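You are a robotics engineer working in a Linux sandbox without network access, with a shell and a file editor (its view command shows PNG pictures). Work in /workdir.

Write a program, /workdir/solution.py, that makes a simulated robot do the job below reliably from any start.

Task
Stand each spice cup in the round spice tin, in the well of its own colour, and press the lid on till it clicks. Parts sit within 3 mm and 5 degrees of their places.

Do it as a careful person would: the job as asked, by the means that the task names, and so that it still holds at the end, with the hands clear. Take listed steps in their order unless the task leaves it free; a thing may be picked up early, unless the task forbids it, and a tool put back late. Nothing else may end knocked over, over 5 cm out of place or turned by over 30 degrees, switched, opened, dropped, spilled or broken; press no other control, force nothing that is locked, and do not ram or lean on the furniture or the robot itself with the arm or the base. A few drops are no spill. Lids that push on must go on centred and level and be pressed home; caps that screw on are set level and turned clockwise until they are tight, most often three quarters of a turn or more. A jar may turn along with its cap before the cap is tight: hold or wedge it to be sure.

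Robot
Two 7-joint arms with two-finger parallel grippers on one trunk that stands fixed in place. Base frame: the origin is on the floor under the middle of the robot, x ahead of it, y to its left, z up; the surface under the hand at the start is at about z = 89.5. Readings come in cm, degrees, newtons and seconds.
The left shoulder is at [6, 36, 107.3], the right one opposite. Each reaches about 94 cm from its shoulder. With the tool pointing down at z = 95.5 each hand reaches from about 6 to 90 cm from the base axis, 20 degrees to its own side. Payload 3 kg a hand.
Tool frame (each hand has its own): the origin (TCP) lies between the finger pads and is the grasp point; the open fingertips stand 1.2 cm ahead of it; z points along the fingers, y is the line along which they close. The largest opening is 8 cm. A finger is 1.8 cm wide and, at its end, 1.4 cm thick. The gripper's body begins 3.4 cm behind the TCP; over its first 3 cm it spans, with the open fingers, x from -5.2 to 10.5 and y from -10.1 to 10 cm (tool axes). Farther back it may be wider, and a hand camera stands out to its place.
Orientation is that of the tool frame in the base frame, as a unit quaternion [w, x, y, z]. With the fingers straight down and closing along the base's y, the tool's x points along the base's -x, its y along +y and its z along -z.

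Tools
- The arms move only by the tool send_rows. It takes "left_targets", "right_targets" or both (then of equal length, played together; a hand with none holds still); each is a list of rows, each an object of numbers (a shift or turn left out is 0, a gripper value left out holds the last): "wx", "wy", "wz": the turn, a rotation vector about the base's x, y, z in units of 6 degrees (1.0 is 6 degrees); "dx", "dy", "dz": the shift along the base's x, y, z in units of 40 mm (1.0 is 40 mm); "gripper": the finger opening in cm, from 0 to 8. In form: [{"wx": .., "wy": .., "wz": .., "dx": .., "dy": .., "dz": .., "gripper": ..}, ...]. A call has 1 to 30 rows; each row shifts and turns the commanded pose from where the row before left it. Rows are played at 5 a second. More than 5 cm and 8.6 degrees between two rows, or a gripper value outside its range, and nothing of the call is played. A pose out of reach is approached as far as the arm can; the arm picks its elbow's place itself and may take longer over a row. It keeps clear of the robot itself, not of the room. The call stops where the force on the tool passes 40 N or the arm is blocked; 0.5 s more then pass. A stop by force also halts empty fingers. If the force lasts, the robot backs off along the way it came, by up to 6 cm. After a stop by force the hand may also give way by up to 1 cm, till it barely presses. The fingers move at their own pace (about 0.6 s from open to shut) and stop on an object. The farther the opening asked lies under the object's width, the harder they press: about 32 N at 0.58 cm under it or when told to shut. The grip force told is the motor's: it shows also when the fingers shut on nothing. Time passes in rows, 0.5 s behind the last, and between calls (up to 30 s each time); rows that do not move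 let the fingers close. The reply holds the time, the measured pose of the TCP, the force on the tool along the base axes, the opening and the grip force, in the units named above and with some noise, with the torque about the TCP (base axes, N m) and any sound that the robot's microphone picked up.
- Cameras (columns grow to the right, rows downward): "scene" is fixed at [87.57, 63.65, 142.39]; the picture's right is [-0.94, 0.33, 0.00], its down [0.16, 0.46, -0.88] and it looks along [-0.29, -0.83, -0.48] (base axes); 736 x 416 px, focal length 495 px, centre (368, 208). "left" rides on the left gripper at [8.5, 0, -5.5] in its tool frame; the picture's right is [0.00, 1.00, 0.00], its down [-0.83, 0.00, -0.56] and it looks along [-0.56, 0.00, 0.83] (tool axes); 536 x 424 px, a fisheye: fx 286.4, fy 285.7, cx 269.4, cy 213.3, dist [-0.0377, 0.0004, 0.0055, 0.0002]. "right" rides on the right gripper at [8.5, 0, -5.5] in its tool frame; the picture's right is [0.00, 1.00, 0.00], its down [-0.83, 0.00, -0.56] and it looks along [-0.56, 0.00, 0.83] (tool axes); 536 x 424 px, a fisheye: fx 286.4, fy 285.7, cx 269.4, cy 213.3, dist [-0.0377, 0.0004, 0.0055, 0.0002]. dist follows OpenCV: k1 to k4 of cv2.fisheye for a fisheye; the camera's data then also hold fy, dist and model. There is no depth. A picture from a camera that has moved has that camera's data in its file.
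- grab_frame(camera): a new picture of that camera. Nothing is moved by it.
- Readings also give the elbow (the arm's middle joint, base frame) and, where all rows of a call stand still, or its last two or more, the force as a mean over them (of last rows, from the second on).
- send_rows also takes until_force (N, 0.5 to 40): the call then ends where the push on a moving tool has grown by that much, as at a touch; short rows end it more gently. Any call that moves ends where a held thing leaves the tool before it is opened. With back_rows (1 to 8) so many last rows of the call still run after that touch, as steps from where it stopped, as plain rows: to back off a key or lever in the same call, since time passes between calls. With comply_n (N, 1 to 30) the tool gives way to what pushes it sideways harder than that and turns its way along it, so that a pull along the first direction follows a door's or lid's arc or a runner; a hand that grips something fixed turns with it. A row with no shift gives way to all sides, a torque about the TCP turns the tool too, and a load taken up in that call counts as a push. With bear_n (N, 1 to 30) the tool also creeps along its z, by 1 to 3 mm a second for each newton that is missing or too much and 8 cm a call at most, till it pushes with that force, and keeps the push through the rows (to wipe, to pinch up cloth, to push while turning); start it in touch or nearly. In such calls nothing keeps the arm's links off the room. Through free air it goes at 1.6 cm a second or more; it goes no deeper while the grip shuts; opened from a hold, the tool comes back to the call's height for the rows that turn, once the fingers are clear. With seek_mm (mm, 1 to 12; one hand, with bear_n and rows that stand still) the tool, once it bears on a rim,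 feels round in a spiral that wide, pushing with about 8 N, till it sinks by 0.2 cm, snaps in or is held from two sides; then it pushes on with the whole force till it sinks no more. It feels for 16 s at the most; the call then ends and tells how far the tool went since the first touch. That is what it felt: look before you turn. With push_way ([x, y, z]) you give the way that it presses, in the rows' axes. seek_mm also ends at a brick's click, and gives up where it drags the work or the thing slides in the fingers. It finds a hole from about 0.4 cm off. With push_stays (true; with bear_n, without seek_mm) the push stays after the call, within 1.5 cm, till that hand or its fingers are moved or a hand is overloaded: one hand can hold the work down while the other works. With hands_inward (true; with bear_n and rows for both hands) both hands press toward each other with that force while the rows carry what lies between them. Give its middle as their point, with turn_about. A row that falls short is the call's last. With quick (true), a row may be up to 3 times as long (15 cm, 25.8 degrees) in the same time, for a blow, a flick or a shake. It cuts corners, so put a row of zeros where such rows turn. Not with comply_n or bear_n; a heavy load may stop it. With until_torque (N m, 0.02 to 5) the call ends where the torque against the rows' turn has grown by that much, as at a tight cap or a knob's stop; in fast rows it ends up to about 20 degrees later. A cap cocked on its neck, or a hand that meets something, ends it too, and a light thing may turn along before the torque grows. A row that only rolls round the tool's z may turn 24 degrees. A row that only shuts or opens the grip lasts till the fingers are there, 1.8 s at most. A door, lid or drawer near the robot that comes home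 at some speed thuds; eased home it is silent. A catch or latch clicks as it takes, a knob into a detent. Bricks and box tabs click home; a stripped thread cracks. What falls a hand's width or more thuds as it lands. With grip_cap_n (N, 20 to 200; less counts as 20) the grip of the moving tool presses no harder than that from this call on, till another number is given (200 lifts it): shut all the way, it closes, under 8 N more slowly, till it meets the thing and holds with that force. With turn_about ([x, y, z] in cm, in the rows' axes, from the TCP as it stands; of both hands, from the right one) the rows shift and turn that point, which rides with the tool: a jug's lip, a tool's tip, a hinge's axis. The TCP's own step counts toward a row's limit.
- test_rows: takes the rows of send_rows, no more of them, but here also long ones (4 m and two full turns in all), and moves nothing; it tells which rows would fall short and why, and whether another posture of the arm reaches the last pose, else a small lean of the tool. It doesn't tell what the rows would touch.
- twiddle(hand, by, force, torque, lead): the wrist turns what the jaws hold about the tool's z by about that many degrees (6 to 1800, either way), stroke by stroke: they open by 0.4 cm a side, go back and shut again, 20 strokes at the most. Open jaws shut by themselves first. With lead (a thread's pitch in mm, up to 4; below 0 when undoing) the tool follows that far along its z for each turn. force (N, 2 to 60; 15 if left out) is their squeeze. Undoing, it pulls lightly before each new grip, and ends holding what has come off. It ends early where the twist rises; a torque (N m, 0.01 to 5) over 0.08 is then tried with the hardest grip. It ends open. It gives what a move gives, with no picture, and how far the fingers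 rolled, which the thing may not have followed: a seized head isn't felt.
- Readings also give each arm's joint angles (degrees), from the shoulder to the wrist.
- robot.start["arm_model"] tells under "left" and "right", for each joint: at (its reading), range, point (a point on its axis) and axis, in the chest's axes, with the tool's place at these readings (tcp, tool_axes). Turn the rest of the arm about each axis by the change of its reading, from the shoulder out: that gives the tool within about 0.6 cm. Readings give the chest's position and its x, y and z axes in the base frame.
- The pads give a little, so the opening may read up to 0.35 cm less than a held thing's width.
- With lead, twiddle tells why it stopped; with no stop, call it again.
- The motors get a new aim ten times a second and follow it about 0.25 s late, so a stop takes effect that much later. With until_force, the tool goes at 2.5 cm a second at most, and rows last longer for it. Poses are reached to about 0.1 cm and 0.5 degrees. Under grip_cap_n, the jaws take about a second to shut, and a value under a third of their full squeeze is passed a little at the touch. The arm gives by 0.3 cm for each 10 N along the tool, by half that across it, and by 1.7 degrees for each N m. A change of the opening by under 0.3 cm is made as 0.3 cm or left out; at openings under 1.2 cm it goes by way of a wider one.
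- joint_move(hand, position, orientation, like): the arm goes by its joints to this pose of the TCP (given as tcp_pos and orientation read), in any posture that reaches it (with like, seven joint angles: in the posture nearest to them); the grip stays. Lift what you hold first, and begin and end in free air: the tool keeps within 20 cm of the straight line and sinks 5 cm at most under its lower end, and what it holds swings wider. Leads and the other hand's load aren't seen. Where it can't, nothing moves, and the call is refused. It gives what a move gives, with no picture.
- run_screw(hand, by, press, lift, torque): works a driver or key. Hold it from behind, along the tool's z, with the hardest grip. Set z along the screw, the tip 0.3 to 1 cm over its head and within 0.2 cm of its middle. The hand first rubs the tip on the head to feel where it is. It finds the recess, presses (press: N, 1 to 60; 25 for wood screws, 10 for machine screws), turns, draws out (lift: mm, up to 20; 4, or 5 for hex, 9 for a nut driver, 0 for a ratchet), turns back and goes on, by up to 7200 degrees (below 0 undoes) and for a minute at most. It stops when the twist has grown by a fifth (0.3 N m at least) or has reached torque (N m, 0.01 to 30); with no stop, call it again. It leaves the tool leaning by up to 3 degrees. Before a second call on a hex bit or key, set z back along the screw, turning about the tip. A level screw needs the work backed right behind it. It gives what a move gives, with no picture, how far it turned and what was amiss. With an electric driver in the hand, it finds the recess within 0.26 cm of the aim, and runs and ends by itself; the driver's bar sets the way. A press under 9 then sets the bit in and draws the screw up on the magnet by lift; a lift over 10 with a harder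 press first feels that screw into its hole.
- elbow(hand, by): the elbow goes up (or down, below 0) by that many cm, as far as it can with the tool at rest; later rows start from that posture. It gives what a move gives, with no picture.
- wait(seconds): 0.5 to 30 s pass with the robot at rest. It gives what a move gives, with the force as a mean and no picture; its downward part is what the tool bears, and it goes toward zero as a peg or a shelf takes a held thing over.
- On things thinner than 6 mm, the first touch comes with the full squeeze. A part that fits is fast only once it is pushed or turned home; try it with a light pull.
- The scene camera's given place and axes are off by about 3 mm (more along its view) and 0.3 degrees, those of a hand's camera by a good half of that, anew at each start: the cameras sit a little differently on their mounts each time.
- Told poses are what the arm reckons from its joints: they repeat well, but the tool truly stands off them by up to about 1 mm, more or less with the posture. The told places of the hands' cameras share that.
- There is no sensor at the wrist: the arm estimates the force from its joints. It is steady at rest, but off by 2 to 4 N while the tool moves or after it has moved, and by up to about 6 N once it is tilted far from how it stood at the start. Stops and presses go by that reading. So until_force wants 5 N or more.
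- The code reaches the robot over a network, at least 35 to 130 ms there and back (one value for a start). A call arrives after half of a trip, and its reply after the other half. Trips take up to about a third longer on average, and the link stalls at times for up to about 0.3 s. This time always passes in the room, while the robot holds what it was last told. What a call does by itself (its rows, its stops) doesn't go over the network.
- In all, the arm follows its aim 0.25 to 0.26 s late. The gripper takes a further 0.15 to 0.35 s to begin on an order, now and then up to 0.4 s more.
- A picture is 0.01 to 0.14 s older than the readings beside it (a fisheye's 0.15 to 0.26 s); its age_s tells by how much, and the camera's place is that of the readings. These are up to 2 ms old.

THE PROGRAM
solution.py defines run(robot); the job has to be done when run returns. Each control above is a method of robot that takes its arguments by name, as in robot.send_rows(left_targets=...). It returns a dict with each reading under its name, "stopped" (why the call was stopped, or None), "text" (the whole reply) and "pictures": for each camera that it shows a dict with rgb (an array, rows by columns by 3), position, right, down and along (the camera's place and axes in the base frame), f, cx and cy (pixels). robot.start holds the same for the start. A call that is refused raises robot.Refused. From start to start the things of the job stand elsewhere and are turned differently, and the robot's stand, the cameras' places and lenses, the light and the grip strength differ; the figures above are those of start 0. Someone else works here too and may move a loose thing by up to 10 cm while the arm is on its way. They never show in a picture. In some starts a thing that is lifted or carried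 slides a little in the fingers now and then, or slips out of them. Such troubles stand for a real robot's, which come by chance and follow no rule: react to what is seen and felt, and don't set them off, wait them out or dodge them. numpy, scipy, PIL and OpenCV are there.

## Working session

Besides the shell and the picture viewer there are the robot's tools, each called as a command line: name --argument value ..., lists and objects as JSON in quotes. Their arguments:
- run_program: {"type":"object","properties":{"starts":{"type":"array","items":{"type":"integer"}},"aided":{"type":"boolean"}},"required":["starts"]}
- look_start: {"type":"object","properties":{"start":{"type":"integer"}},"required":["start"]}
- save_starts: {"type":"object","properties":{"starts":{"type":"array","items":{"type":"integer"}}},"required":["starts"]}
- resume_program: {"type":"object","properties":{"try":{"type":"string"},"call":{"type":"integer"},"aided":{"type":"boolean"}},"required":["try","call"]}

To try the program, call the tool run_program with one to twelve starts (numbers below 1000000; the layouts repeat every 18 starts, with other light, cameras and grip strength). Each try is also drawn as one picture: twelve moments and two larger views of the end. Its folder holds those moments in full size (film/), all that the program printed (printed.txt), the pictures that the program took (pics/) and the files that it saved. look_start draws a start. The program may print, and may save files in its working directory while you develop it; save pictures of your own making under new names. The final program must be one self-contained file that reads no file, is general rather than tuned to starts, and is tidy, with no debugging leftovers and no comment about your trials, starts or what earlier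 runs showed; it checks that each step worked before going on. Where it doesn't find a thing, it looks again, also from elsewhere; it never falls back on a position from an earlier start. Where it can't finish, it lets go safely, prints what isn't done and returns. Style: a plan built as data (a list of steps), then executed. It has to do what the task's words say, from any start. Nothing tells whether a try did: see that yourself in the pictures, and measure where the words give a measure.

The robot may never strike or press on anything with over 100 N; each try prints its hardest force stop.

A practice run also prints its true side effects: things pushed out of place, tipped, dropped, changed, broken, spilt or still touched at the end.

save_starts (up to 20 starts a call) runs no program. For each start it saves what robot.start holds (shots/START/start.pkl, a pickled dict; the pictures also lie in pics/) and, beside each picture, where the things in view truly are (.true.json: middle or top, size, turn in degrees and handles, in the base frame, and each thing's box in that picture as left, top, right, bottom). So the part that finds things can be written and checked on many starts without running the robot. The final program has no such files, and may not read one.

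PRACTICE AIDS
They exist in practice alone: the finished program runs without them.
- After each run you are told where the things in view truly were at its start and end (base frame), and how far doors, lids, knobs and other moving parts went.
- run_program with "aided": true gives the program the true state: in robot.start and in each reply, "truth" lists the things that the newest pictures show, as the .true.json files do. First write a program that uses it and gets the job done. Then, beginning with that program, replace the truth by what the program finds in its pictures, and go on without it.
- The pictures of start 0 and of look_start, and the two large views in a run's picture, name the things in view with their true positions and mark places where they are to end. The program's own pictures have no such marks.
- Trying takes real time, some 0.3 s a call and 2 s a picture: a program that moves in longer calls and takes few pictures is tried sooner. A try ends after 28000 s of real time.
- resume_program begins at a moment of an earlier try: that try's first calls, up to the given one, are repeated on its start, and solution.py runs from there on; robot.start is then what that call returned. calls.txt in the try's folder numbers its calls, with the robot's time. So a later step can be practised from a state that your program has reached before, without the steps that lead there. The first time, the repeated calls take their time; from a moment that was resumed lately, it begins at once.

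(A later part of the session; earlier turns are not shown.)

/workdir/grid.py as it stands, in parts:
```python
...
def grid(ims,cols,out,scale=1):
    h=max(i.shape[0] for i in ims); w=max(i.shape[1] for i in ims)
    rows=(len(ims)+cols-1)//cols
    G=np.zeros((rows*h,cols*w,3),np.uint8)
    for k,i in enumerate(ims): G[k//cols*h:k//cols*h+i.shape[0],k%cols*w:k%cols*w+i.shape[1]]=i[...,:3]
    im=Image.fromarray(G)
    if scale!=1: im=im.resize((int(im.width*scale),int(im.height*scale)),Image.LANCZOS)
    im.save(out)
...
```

View /workdir/view/a.png

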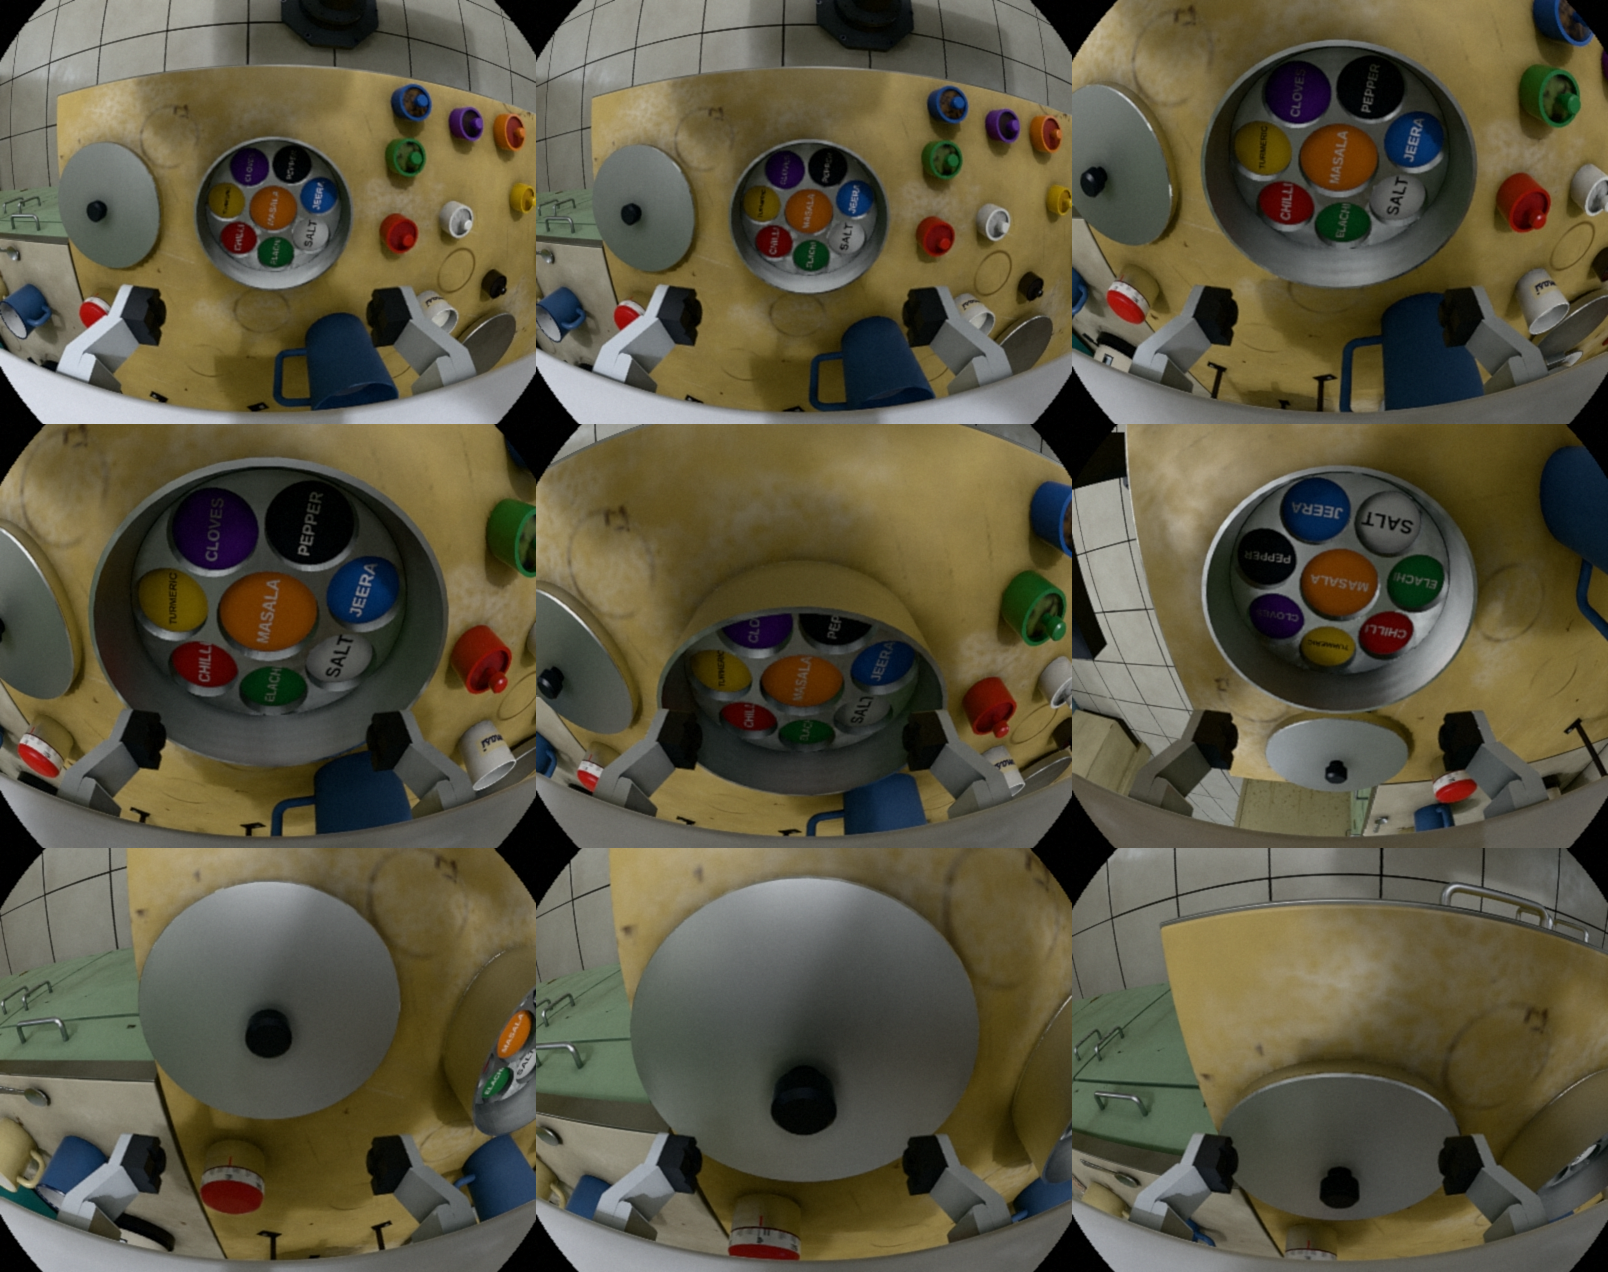

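View /workdir/view/b.png

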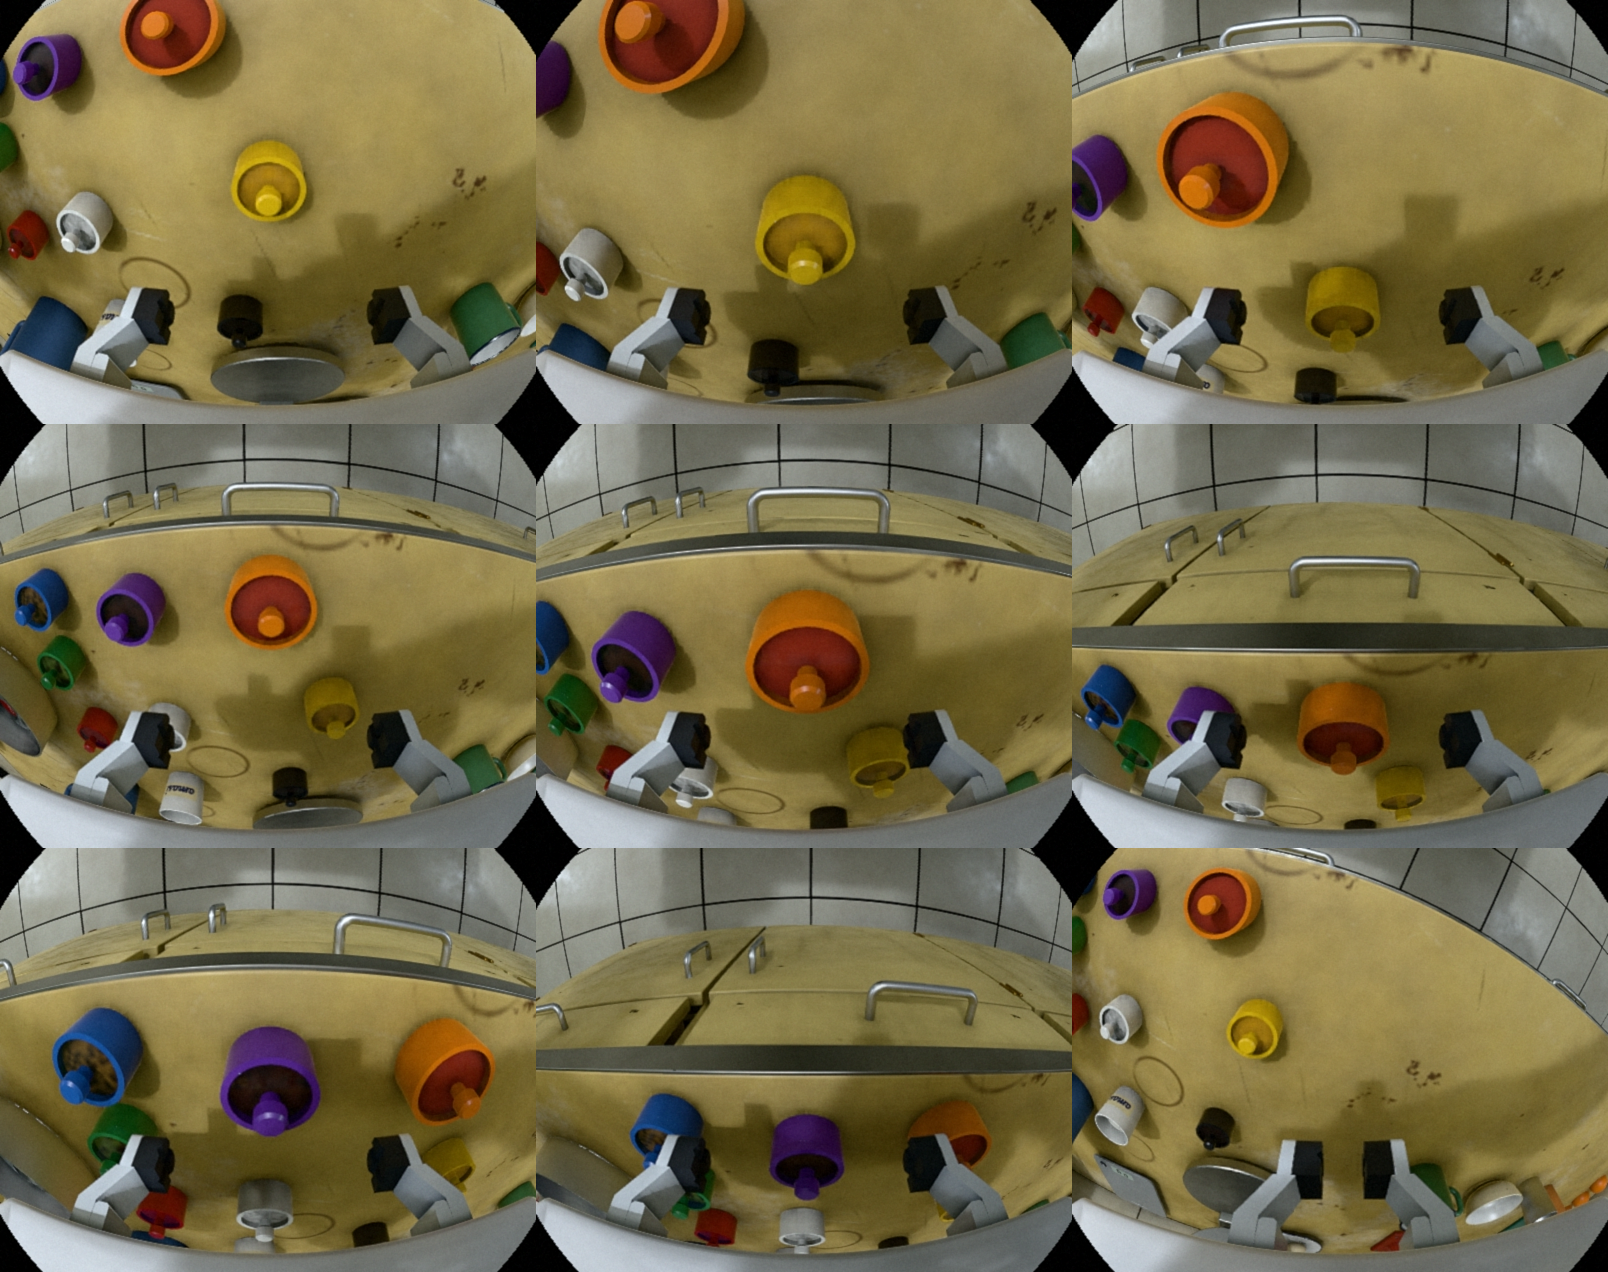

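View /workdir/view/c.png

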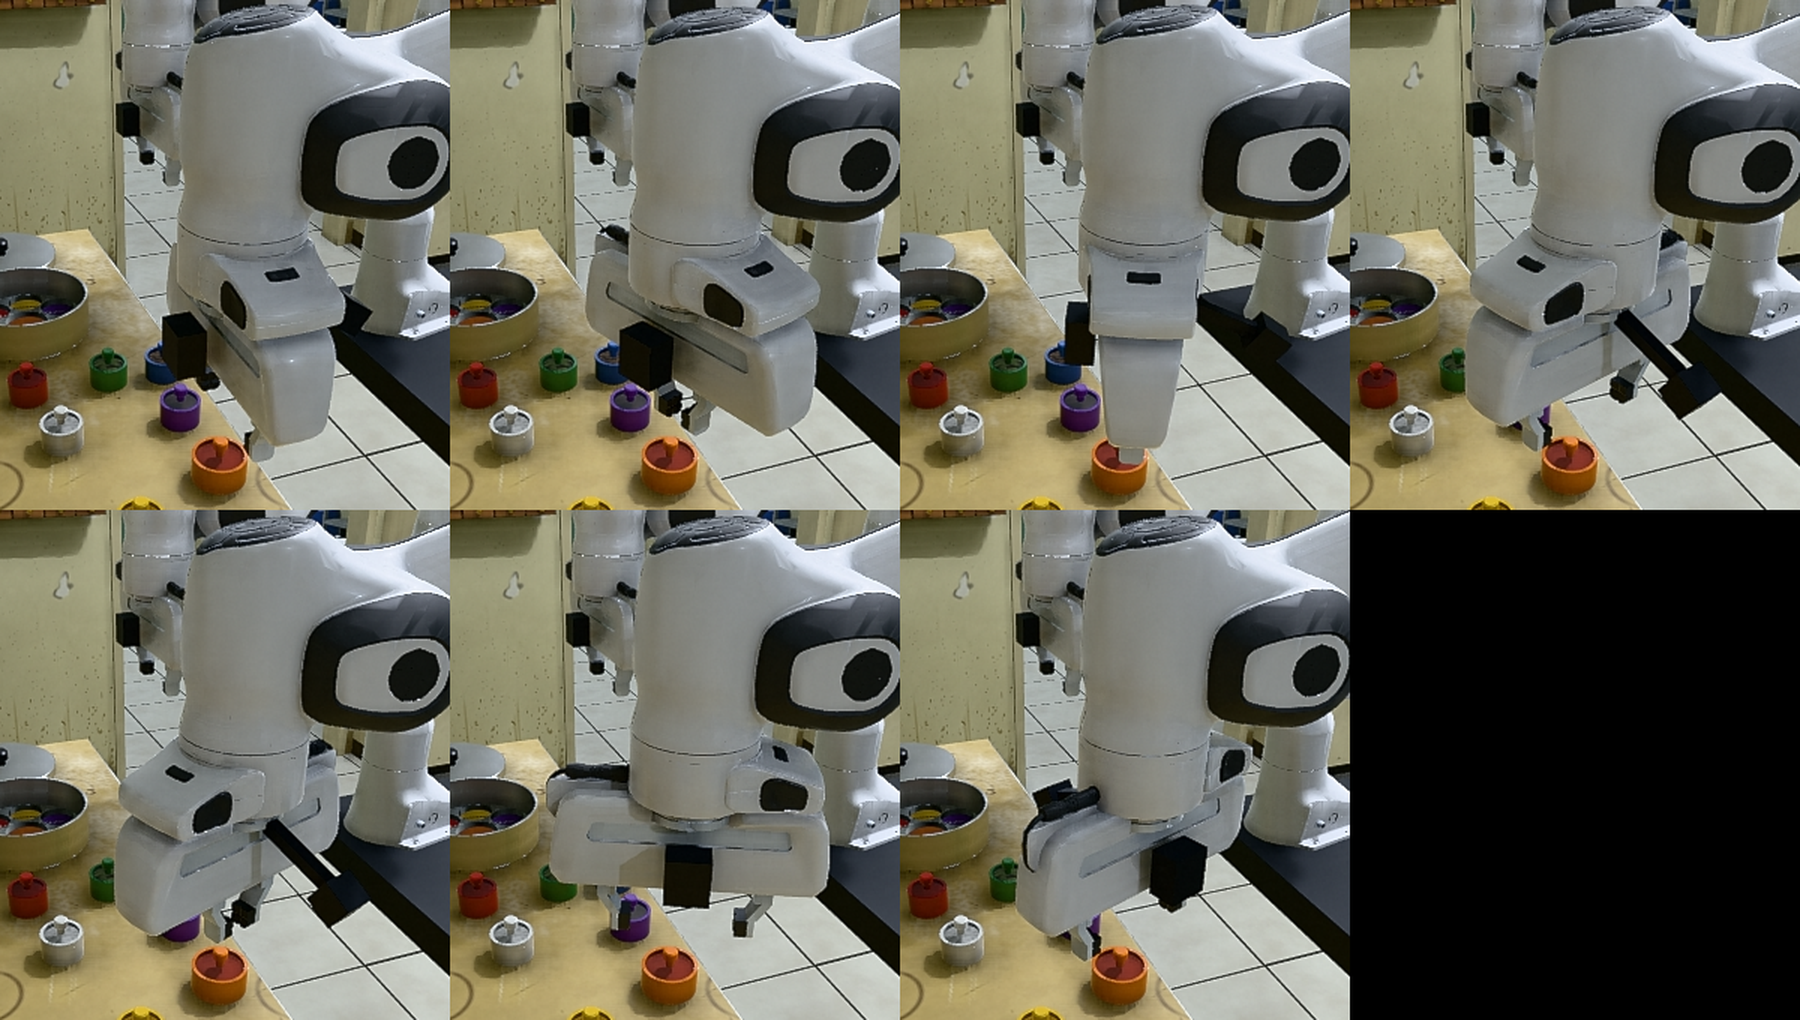

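```bash
cd /workdir; cat > geo.py <<'E'
import numpy as np, cv2, pickle
from scipy.spatial.transform import Rotation as Rot
def project(p,P):
    A=np.array([p['right'],p['down'],p['along']]); q=(np.asarray(P,float)-p['position'])@A.T
    if 'dist' in p:
        r=np.hypot(q[...,0],q[...,1])+1e-9; t=np.arctan2(r,q[...,2]); k=p['dist']; t2=t*t
        s=t*(1+t2*(k[0]+t2*(k[1]+t2*(k[2]+t2*k[3]))))/r
        return np.stack([p['cx']+p['f']*q[...,0]*s,p['cy']+p['fy']*q[...,1]*s],-1)
    return np.stack([p['cx']+p['f']*q[...,0]/q[...,2],p['cy']+p['f']*q[...,1]/q[...,2]],-1)
def circ(c,r,z,n=90):
    a=np.linspace(0,2*np.pi,n); return np.stack([c[0]+r*np.cos(a),c[1]+r*np.sin(a),np.full(n,z)],1)
def overlay(p,curves,box,S,gain=1.0,col=(0,255,255),dots=True):
    x0,y0,x1,y1=box
    im=cv2.resize(np.ascontiguousarray(p['rgb'][y0:y1,x0:x1]),None,fx=S,fy=S,interpolation=cv2.INTER_CUBIC)
    im=np.clip(im*gain,0,255).astype(np.uint8)
    for c in curves:
        u=(project(p,c)-[x0,y0]+.5)*S-.5
        for v in u: cv2.circle(im,(int(round(v[0])),int(round(v[1]))),1,col,-1)
    return im
E
python3 - <<'E'
from geo import *; from grid import grid
L=pickle.load(open('runs/002_start0/log.pkl','rb'))
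for k,(tag,c,r,st) in enumerate(L):
    p=r['pictures'][c]
    if c!='scene':
        q=st[c+'_orientation']; R=Rot.from_quat([q[1],q[2],q[3],q[0]]).as_matrix(); t=np.array(st[c+'_tcp_pos'])
        A=np.array([p['right'],p['down'],p['along']])
        print(k,tag,np.round(R.T@(p['position']-t),2),np.round(A@R,4)[[0,2]].ravel(),p['age_s'],p['position'],t)
print(L[0][2]['taken'], L[0][2].keys())
ims=[]
for k,c,r in [(10,(71.4,15.7),2.35),(11,(71.4,15.7),2.35),(13,(61,10.1),2.9),(14,(61,10.1),2.9),(16,(61.3,-.1),2.35),(17,(61.3,-.1),2.35)]:
    p=L[k][2]['pictures']['left']; u=project(p,[c[0],c[1],92]).astype(int)
    ims.append(overlay(p,[circ(c,r,89.5,40),circ(c,r,92.5,40),circ(c,.65,94.4,20)],(u[0]-70,u[1]-70,u[0]+70,u[1]+70),4,1.3))
grid(ims,3,'view/a.png')
E
```

```text
0 tin [ 8.54 -0.04 -5.5 ] [ 1.400e-03  1.000e+00  1.900e-03 -5.619e-01 -9.000e-04  8.272e-01] 0.208 [ 65.23 -27.53 124.58] [ 71.47 -27.5  116.56]
1 tin [ 8.53 -0.02 -5.51] [-2.000e-04  1.000e+00  2.800e-03 -5.618e-01 -2.300e-03  8.273e-01] 0.203 [ 65.29 -27.58 124.22] [ 71.45 -27.53 116.14]
2 tin [ 8.55 -0.01 -5.52] [ 1.400e-03  1.000e+00  1.500e-03 -5.618e-01 -4.000e-04  8.273e-01] 0.201 [ 65.35 -26.82 110.04] [ 73.89 -26.85 104.5 ]
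3 tin [ 8.56 -0.02 -5.5 ] [ 1.500e-03  1.000e+00  1.100e-03 -5.608e-01 -1.000e-04  8.280e-01] 0.206 [ 65.42 -26.89 104.96] [ 73.98 -26.91  99.46]
4 tin [ 8.55 -0.06 -5.53] [ 3.000e-03  1.000e+00  1.100e-03 -5.604e-01  8.000e-04  8.283e-01] 0.192 [ 59.79 -26.91 104.99] [ 68.36 -26.86  99.49]
5 tin [ 8.47  0.03 -5.51] [ 0.0026  1.      0.0034 -0.5631 -0.0014  0.8264] 0.216 [ 73.88 -18.4  110.19] [ 73.93 -26.84 104.63]
6 lid [ 8.58 -0.07 -5.55] [-8.000e-04  1.000e+00  9.000e-04 -5.610e-01 -1.200e-03  8.277e-01] 0.206 [ 64.95 -50.59 107.99] [ 73.56 -50.51 102.49]
7 lid [ 8.53 -0.02 -5.55] [ 2.400e-03  1.000e+00  6.000e-04 -5.612e-01  9.000e-04  8.277e-01] 0.201 [ 64.99 -50.56 102.12] [ 73.51 -50.57  96.55]
8 lid [ 8.49 -0.04 -5.52] [ 1.900e-03  1.000e+00  6.000e-04 -5.606e-01  7.000e-04  8.281e-01] 0.214 [ 55.48 -50.48 103.05] [ 63.97 -50.47  97.53]
9 turmeric cup [ 8.44 -0.02 -5.51] [ 1.800e-03  1.000e+00  1.500e-03 -5.609e-01 -2.000e-04  8.279e-01] 0.249 [ 62.9   15.74 107.99] [ 71.34  15.76 102.48]
10 turmeric cup [ 8.49 -0.01 -5.49] [ 1.600e-03  1.000e+00  1.000e-03 -5.619e-01  1.000e-04  8.272e-01] 0.229 [ 62.9   15.74 102.58] [71.38 15.75 97.07]
11 turmeric cup [ 8.5   0.01 -5.51] [ 0.0012  1.      0.0021 -0.5602 -0.001   0.8282] 0.222 [ 56.47  15.66 102.44] [64.99 15.65 96.96]
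12 masala cup [ 8.52  0.02 -5.49] [ 4.000e-04  1.000e+00  2.300e-03 -5.607e-01 -1.700e-03  8.281e-01] 0.223 [ 52.56  10.1  108.1 ] [ 61.07  10.14 102.59]
13 masala cup [ 8.49 -0.02 -5.49] [ 3.000e-03  1.000e+00  2.000e-04 -5.617e-01  1.500e-03  8.274e-01] 0.252 [ 52.43  10.09 102.42] [60.92 10.04 96.93]
14 masala cup [ 8.48  0.01 -5.55] [ 5.000e-04  1.000e+00  4.000e-04 -5.596e-01  1.000e-04  8.287e-01] 0.248 [ 46.06  10.09 102.52] [54.56 10.11 97.  ]
15 cloves cup [ 8.52 -0.04 -5.46] [ 6.000e-04  1.000e+00  2.000e-03 -5.631e-01 -1.300e-03  8.264e-01] 0.25 [ 52.87  -0.13 108.01] [ 61.35  -0.13 102.48]
16 cloves cup [ 8.51 -0.03 -5.49] [-1.000e-04  1.000e+00  7.000e-04 -5.609e-01 -6.000e-04  8.280e-01] 0.245 [ 52.76  -0.11 102.55] [ 6.129e+01 -6.000e-02  9.709e+01]
17 cloves cup [ 8.49 -0.03 -5.56] [ 1.500e-03  1.000e+00  3.000e-04 -5.602e-01  6.000e-04  8.284e-01] 0.241 [ 46.21  -0.11 102.38] [ 5.473e+01 -6.000e-02  9.687e+01]
19 fing8 [ 8.51 -0.03 -5.51] [ 1.000e-03  1.000e+00  1.100e-03 -5.619e-01 -4.000e-04  8.272e-01] 0.23 [ 57.56  21.94 113.64] [ 66.04  21.97 108.08]
21 fing1 [ 8.5  -0.02 -5.49] [ 1.000e-03  1.000e+00  2.000e-04 -5.606e-01  5.000e-04  8.281e-01] 0.223 [ 58.02  19.04 113.39] [ 66.03  22.   107.96]
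 dict_keys(['stopped', 'text', 'taken', 'truth', 'pictures'])
```

View /workdir/view/a.png

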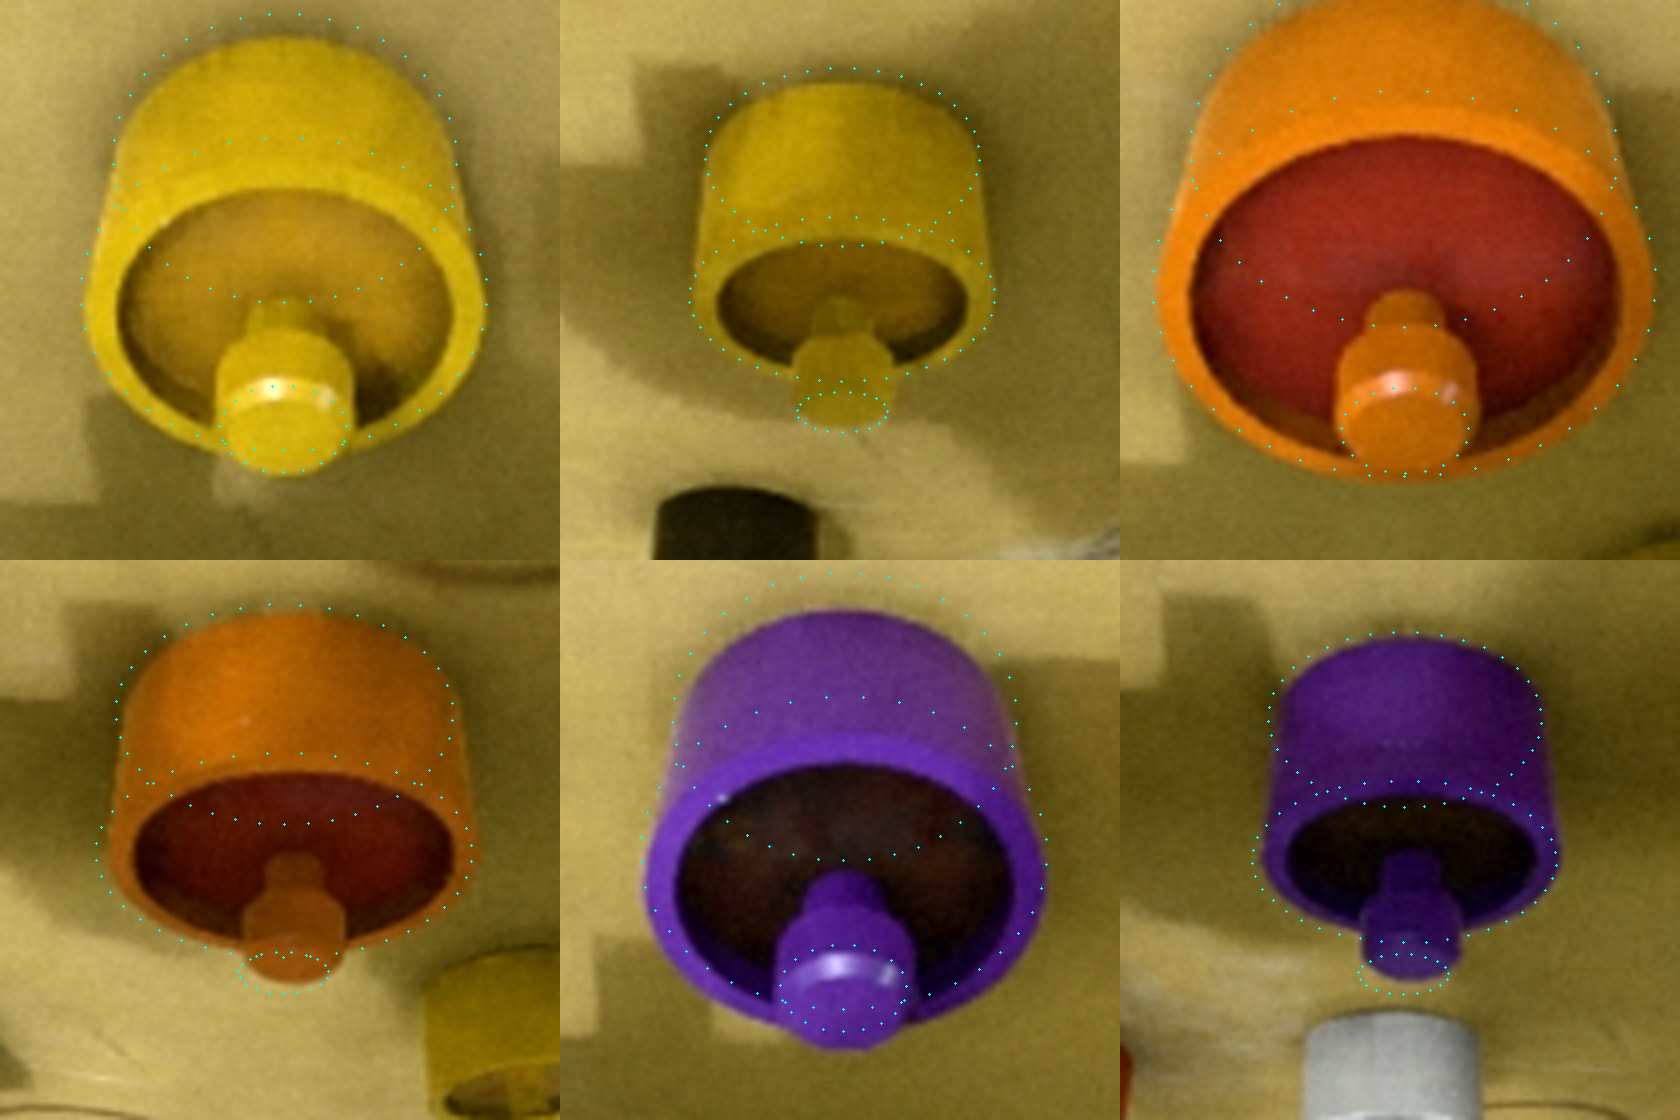

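```bash
cd /workdir; python3 - <<'E'
from geo import *; from grid import grid
L=pickle.load(open('runs/002_start0/log.pkl','rb'))
ims=[]
c=np.array([73.9,-26.9])
p=L[3][2]['pictures']['right']
cur=[circ(c,8.75,95.1,120),circ(c,8.45,95.1,120),circ(c,2.9,89.8,40)]
for k in range(7):
    a=np.radians(260+k*360/7); w=c+5.75*np.array([np.cos(a),np.sin(a)])
    cur+= [circ(w,2.35,89.8,30),circ(w,2.5,90.6,14)]
ims.append(overlay(p,cur,(80,20,460,360),3,1.6))
p=L[8][2]['pictures']['right']; c=(73.5,-50.5)
ims.append(overlay(p,[circ(c,9.15,89.5,90),circ(c,9.15,90.8,90),circ(c,1.2,93.5,20)],(130,190,410,400),3,1.6))
grid(ims,2,'view/a.png',0.85)
E
```

```text
(no output)
```

View /workdir/view/a.png

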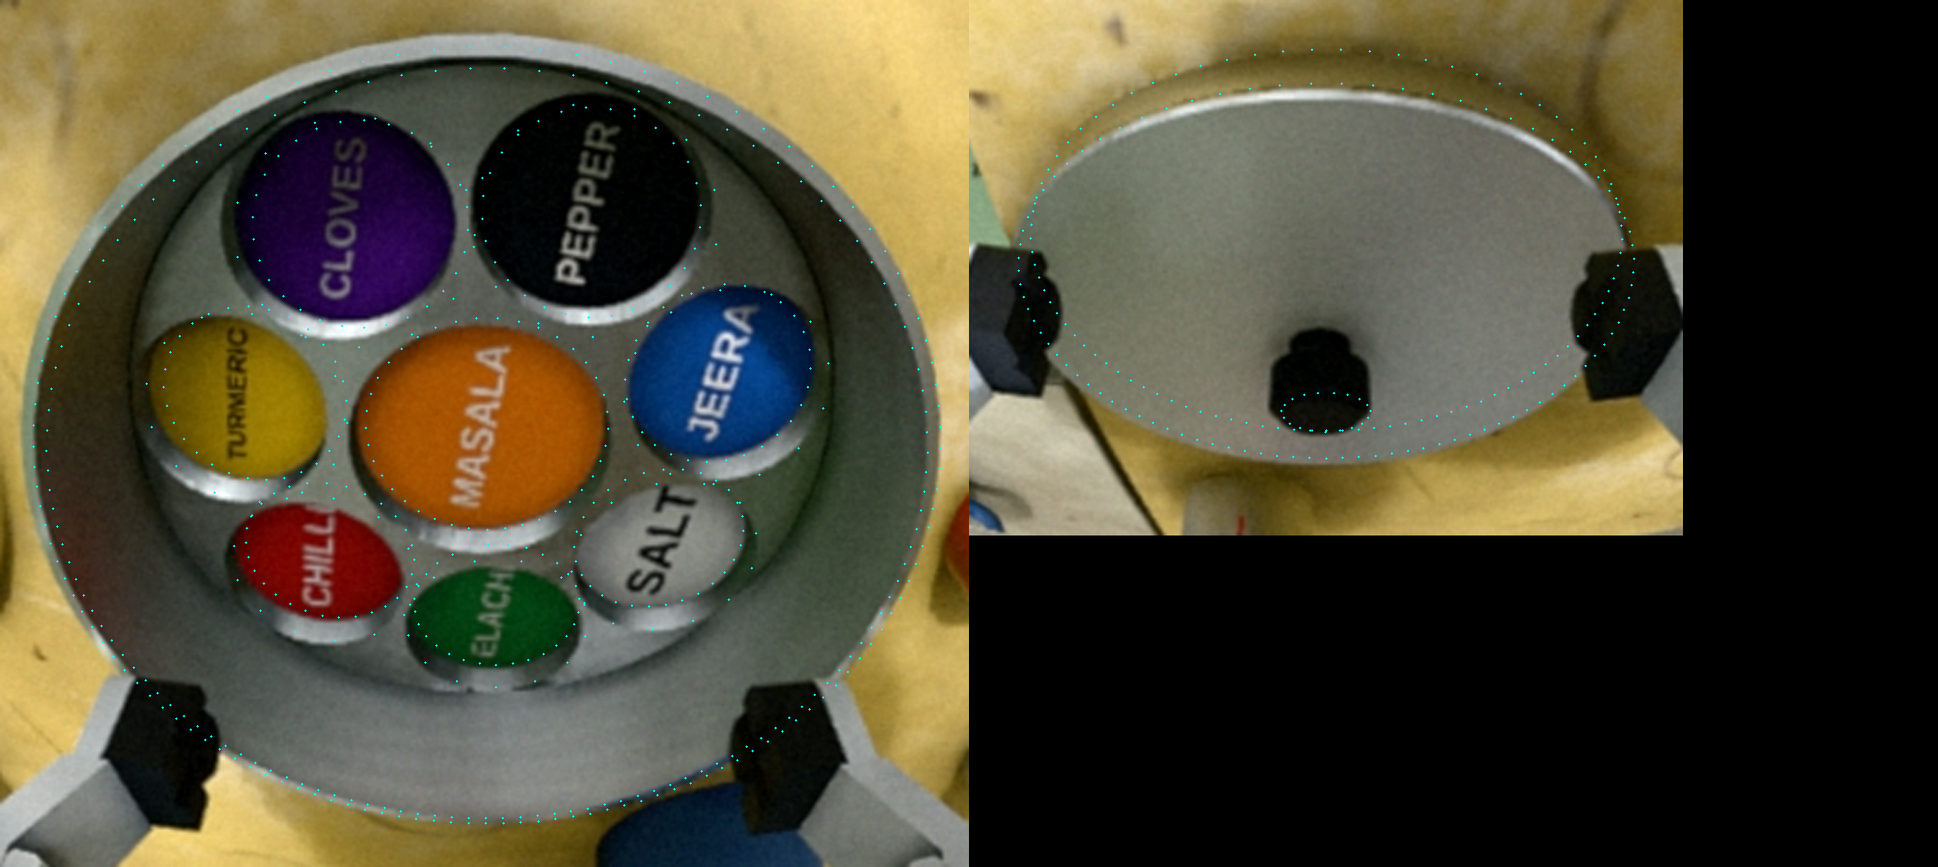

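```bash
cd /workdir; cat > solution.py <<'E'
import numpy as np, pickle, time
from scipy.spatial.transform import Rotation as Rot
np.set_printoptions(suppress=True)
DOWN=np.array([[-1.,0,0],[0,1,0],[0,0,-1]])
def ori(yaw=0,tilt=0,roll=0):
    return Rot.from_euler('z',yaw,degrees=True).as_matrix()@Rot.from_euler('y',-tilt,degrees=True).as_matrix()@Rot.from_euler('x',roll,degrees=True).as_matrix()@DOWN
class B:
    def __init__(s,robot): s.r=robot; s.last=robot.start; s.log=[]; s.cmd={h:s.pose(h) for h in ('left','right')}
    def pose(s,h):
        q=s.last[h+'_orientation']; return np.array(s.last[h+'_tcp_pos']),Rot.from_quat([q[1],q[2],q[3],q[0]]).as_matrix()
    def rep(s,h,tag):
        p1,R1=s.pose(h); p,R=s.cmd[h]
        ex=[l for l in s.last['text'].split('\n') if not l.startswith(('left_','right_','chest','clock')) and 'joints allow' not in l]
        print(tag,h,np.round(p,2),'err',np.round(p1-p,2),np.round(Rot.from_matrix(R1@R.T).as_rotvec(degrees=True),2),'F',s.last[h+'_contact_force'],s.last[h+'_moment'],'w',s.last[h+'_width'],s.last[h+'_finger_force'],s.last['clock'],s.last['stopped'],ex)
    def move(s,h,p,R,g=None,step=3.5,hold=0,**kw):
        p0,R0=s.pose(h); d=np.array(p)-p0; w=Rot.from_matrix(R@R0.T).as_rotvec(degrees=True)
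        n=int(max(1,np.ceil(np.linalg.norm(d)/step),np.ceil(np.linalg.norm(w)/7)))
        row=dict(dx=d[0]/n/4,dy=d[1]/n/4,dz=d[2]/n/4,wx=w[0]/n/6,wy=w[1]/n/6,wz=w[2]/n/6)
        row={k:float(v) for k,v in row.items()}
        if g is not None: row['gripper']=g
        s.last=s.r.send_rows(**{h+'_targets':[row]*n+[{'dx':0.}]*hold},**kw)
        s.cmd[h]=(np.array(p,float),R); s.rep(h,'move')
    def grip(s,h,g):
        s.last=s.r.send_rows(**{h+'_targets':[{'gripper':g}]}); s.rep(h,'grip')
    def wait(s,h,t=.5):
        s.last=s.r.wait(seconds=t); s.rep(h,'wait')
    def shot(s,c,tag):
        r=s.r.grab_frame(camera=c)
        s.log.append((tag,c,{k:v for k,v in r.items()},{k:v for k,v in s.last.items() if k!='pictures'}))
        print('   shot',len(s.log)-1,tag,r['pictures'][c]['position'],r['pictures'][c]['along'])
        return r
    def look(s,h,p,R,tag,g=None):
        s.move(h,p,R,g); s.wait(h); return s.shot(h,tag)
def run(robot):
    b=B(robot); h='right'
    T={t['name']:t for t in robot.start['truth']}
    tin=np.array(T['spice tin']['centre'][:2]); lid=np.array(T['spice tin lid']['centre'][:2])
    b.move(h,[*tin,106],ori()); b.shot(h,'tin moving')
    for i in range(3): b.wait(h); b.shot(h,'tin')
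    b.look(h,[*tin,100],ori(),'tin')
    b.look(h,[tin[0]+5,tin[1],101],ori(),'tin')
    b.look(h,[tin[0]-5,tin[1],100],ori(),'tin')
    b.look(h,[*tin,101],ori(90),'tin')
    b.look(h,[*tin,101],ori(-90),'tin')
    b.look(h,[*tin,108],ori(-170),'tin')
    b.move(h,[*tin,106],ori(-80)); b.move(h,[*tin,106],ori(0))
    names=['turmeric','chilli','elachi','salt','jeera','pepper','cloves']
    for n,off in [('elachi',0),('jeera',0.2),('cloves',0)]:
        c=np.array(T[n+' cup']['centre'][:2])
        b.look(h,[*c,101],ori(),n,3.5)
        b.look(h,[*c,97],ori(),n)
        b.look(h,[*c,94.05],ori(),n)
        b.grip(h,0); b.wait(h); b.shot(h,n+' gripped')
        b.look(h,[*c,101],ori(),n+' lifted')
        a=T['spice tin']['yaw']+90+names.index(n)*360/7
        w=tin+5.8*np.array([np.cos(np.radians(a)),np.sin(np.radians(a))])+[off,0]
        R=ori((a+90)%180-90)
        b.look(h,[*w,101],R,n+' over')
        b.look(h,[*w,96],R,n+' low')
        b.move(h,[*w,93.9],R,step=.3,until_force=6); b.wait(h); b.shot(h,n+' down')
        b.grip(h,2.4); b.wait(h); b.shot(h,n+' released')
        b.look(h,[*w,101],R,n+' placed')
    b.look(h,[*lid,103],ori(),'lid',5)
    b.look(h,[lid[0]-8,lid[1],98],ori(),'lid')
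    b.look(h,[*lid,97],ori(),'lid')
    b.look(h,[*lid,92.8],ori(),'lid')
    b.grip(h,0); b.wait(h); b.shot(h,'lid gripped')
    b.look(h,[*lid,100.5],ori(),'lid lifted')
    b.look(h,[*tin,100.5],ori(),'lid over'); b.shot('scene','lid over')
    b.move(h,[*tin,96],ori(),step=.3,until_force=6); b.wait(h); b.shot(h,'lid touch'); b.shot('scene','lid touch')
    b.move(h,[*tin,95.5],ori(),step=.15,until_force=30); b.wait(h); b.shot(h,'lid pressed'); b.shot('scene','lid pressed')
    b.grip(h,5)
    b.look(h,[*tin,104],ori(),'lid done'); b.shot('scene','lid done')
    pickle.dump(b.log,open('log.pkl','wb'))
E
```

```text
(no output)
```

run_program --starts '[0]' --aided true

```text
start 0: the program ran to its end; ended at 144 s after 153 calls; force stops 2, the hardest at 50 N; side effects: none; picture: runs/003_start0/film.png
truly, at the start (base frame, cm): spice tin middle [73.9, -26.9, 92.3], turned 170.0 degrees; turmeric cup middle [71.4, 15.7, 91.9], turned 108.0 degrees; chilli cup middle [76.9, -10.3, 91.9], turned -35.0 degrees; elachi cup middle [66.8, -10.4, 91.9], turned 87.0 degrees; salt cup middle [75.1, -0.5, 91.9], turned 48.0 degrees; jeera cup middle [59.8, -9.6, 91.9], turned -163.0 degrees; pepper cup middle [87.3, 12.8, 91.9], turned -55.0 degrees; cloves cup middle [61.3, -0.1, 91.9], turned -108.0 degrees; masala cup middle [61.0, 10.1, 91.9], turned -82.0 degrees; spice tin lid middle [73.5, -50.5, 91.5], turned 18.0 degrees; water jug middle [95.0, -19.3, 97.0], turned 90.0 degrees
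truly, at the end (base frame, cm): spice tin middle [76.2, -32.2, 92.3], turned 170.0 degrees; turmeric cup middle [71.4, 15.7, 91.9], turned 108.0 degrees; chilli cup middle [76.9, -10.3, 91.9], turned -35.0 degrees; elachi cup middle [79.2, -28.3, 92.3], turned 157.0 degrees; salt cup middle [75.1, -0.5, 91.9], turned 48.0 degrees; jeera cup middle [72.5, -21.4, 91.9], turned 122.0 degrees; pepper cup middle [87.3, 12.8, 91.9], turned -55.0 degrees; cloves cup middle [71.5, -30.3, 92.3], turned -113.0 degrees; masala cup middle [61.0, 10.1, 91.9], turned -82.0 degrees; spice tin lid middle [74.0, -27.7, 96.6], turned 17.0 degrees; water jug middle [95.0, -19.3, 97.0], turned 90.0 degrees; fourth bench drawer middle [77.9, -36.3, 76.2], slid to 0.0 (shut 0.0, open 39.0); cup of amasi starter middle [90.0, -2.0, 92.8], turned -90.0 degrees; dial middle [90.0, -54.0, 94.3], turned to 0.0 degrees (shut 0.0, open 355.0); kitchen timer middle [90.0, -54.0, 91.2], turned -90.0 degrees; filter tap middle [106.1, -40.0, 108.7], turned to -0.0 degrees (shut 0.0, open 50.0)
truly, parts that move: fourth bench drawer slides from 0 (shut) to 390 (open) mm: 0 at the start, 0 to 0 on the way, 0 at the end; dial turns from 0 (shut) to 355 (open) degrees: 0 at the start, 0 to 0 on the way, 0 at the end; filter tap turns from 0 (shut) to 50 (open) degrees: -0 at the start, -0 to -0 on the way, -0 at the end; third bench drawer slides from 0 (shut) to 390 (open) mm: 0 at the start, 0 to 0 on the way, 0 at the end
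76 32.0 131.5 None ['stops so far: 2, the hardest at 50 N']
   shot 46 lid over [ 65.39 -26.84 105.99] [ 0.5633  0.0031 -0.8262]
   shot 47 lid over [ 87.57  63.65 142.39] [-0.2874 -0.8267 -0.4837]
move right [ 73.9 -26.9  96. ] err [0.02 0.04 2.71] [-0.46 -0.11 -0.46] F [-1.1, -1.7, 1.6] [0.2, -0.21, 0.11] w 2.76 31.9 133.9 stopped in row 8 (right hand): the force on the tool changed by as much as was asked; the commanded pose now lies on the row's line, as far along as the tool got ['stops so far: 2, the hardest at 50 N', "stopped in row 8 (right hand): the force on the tool changed by as much as was asked; the commanded pose now lies on the row's line, as far along as the tool got"]
wait right [ 73.9 -26.9  96. ] err [0.03 0.   2.74] [-0.11  0.11 -0.46] F [-1.1, -1.4, 1.3] [0.11, -0.08, 0.13] w 2.76 32.2 134.9 None ['stops so far: 2, the hardest at 50 N']
   shot 48 lid touch [ 65.43 -26.88 104.29] [ 0.5595 -0.0046 -0.8288]
   shot 49 lid touch [ 87.57  63.65 142.39] [-0.2874 -0.8267 -0.4837]
move right [ 73.9 -26.9  95.5] err [0.13 0.35 2.13] [-0.57 -1.15  0.34] F [-3.4, -0.4, 2.3] [-0.03, -0.25, 0.14] w 2.82 32.0 139.8 stopped in row 20 (right hand): the force on the tool changed by as much as was asked; the commanded pose now lies on the row's line, as far along as the tool got ['stops so far: 2, the hardest at 50 N', "stopped in row 20 (right hand): the force on the tool changed by as much as was asked; the commanded pose now lies on the row's line, as far along as the tool got"]
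wait right [ 73.9 -26.9  95.5] err [0.13 0.34 2.13] [-0.57 -1.15  0.34] F [-3.4, 0.0, 1.9] [-0.05, -0.27, 0.16] w 2.82 31.9 140.9 None ['stops so far: 2, the hardest at 50 N']
   shot 50 lid pressed [ 65.4  -26.58 102.99] [ 0.5765 -0.0052 -0.8171]
   shot 51 lid pressed [ 87.57  63.65 142.39] [-0.2874 -0.8267 -0.4837]
grip right [ 73.9 -26.9  95.5] err [0.12 0.4  2.16] [-0.8  -1.15  0.34] F [-1.5, 1.8, 3.8] [-0.04, -0.09, 0.17] w 5.01 0.0 142.2 None ['stops so far: 2, the hardest at 50 N']
move right [ 73.9 -26.9 104. ] err [ 0.04 -0.05 -0.17] [ 0.23  0.34 -0.11] F [0.3, 1.0, 0.3] [-0.09, -0.01, -0.03] w 5.04 0.0 143.2 None ['stops so far: 2, the hardest at 50 N']
wait right [ 73.9 -26.9 104. ] err [ 0.04 -0.07 -0.18] [ 0.34  0.34 -0.11] F [-0.6, 1.1, 0.5] [0.04, 0.04, -0.06] w 5.04 0.1 144.2 None ['stops so far: 2, the hardest at 50 N']
   shot 52 lid done [ 65.44 -27.02 109.4 ] [ 0.5557  0.0021 -0.8314]
   shot 53 lid done [ 87.57  63.65 142.39] [-0.2874 -0.8267 -0.4837]
```

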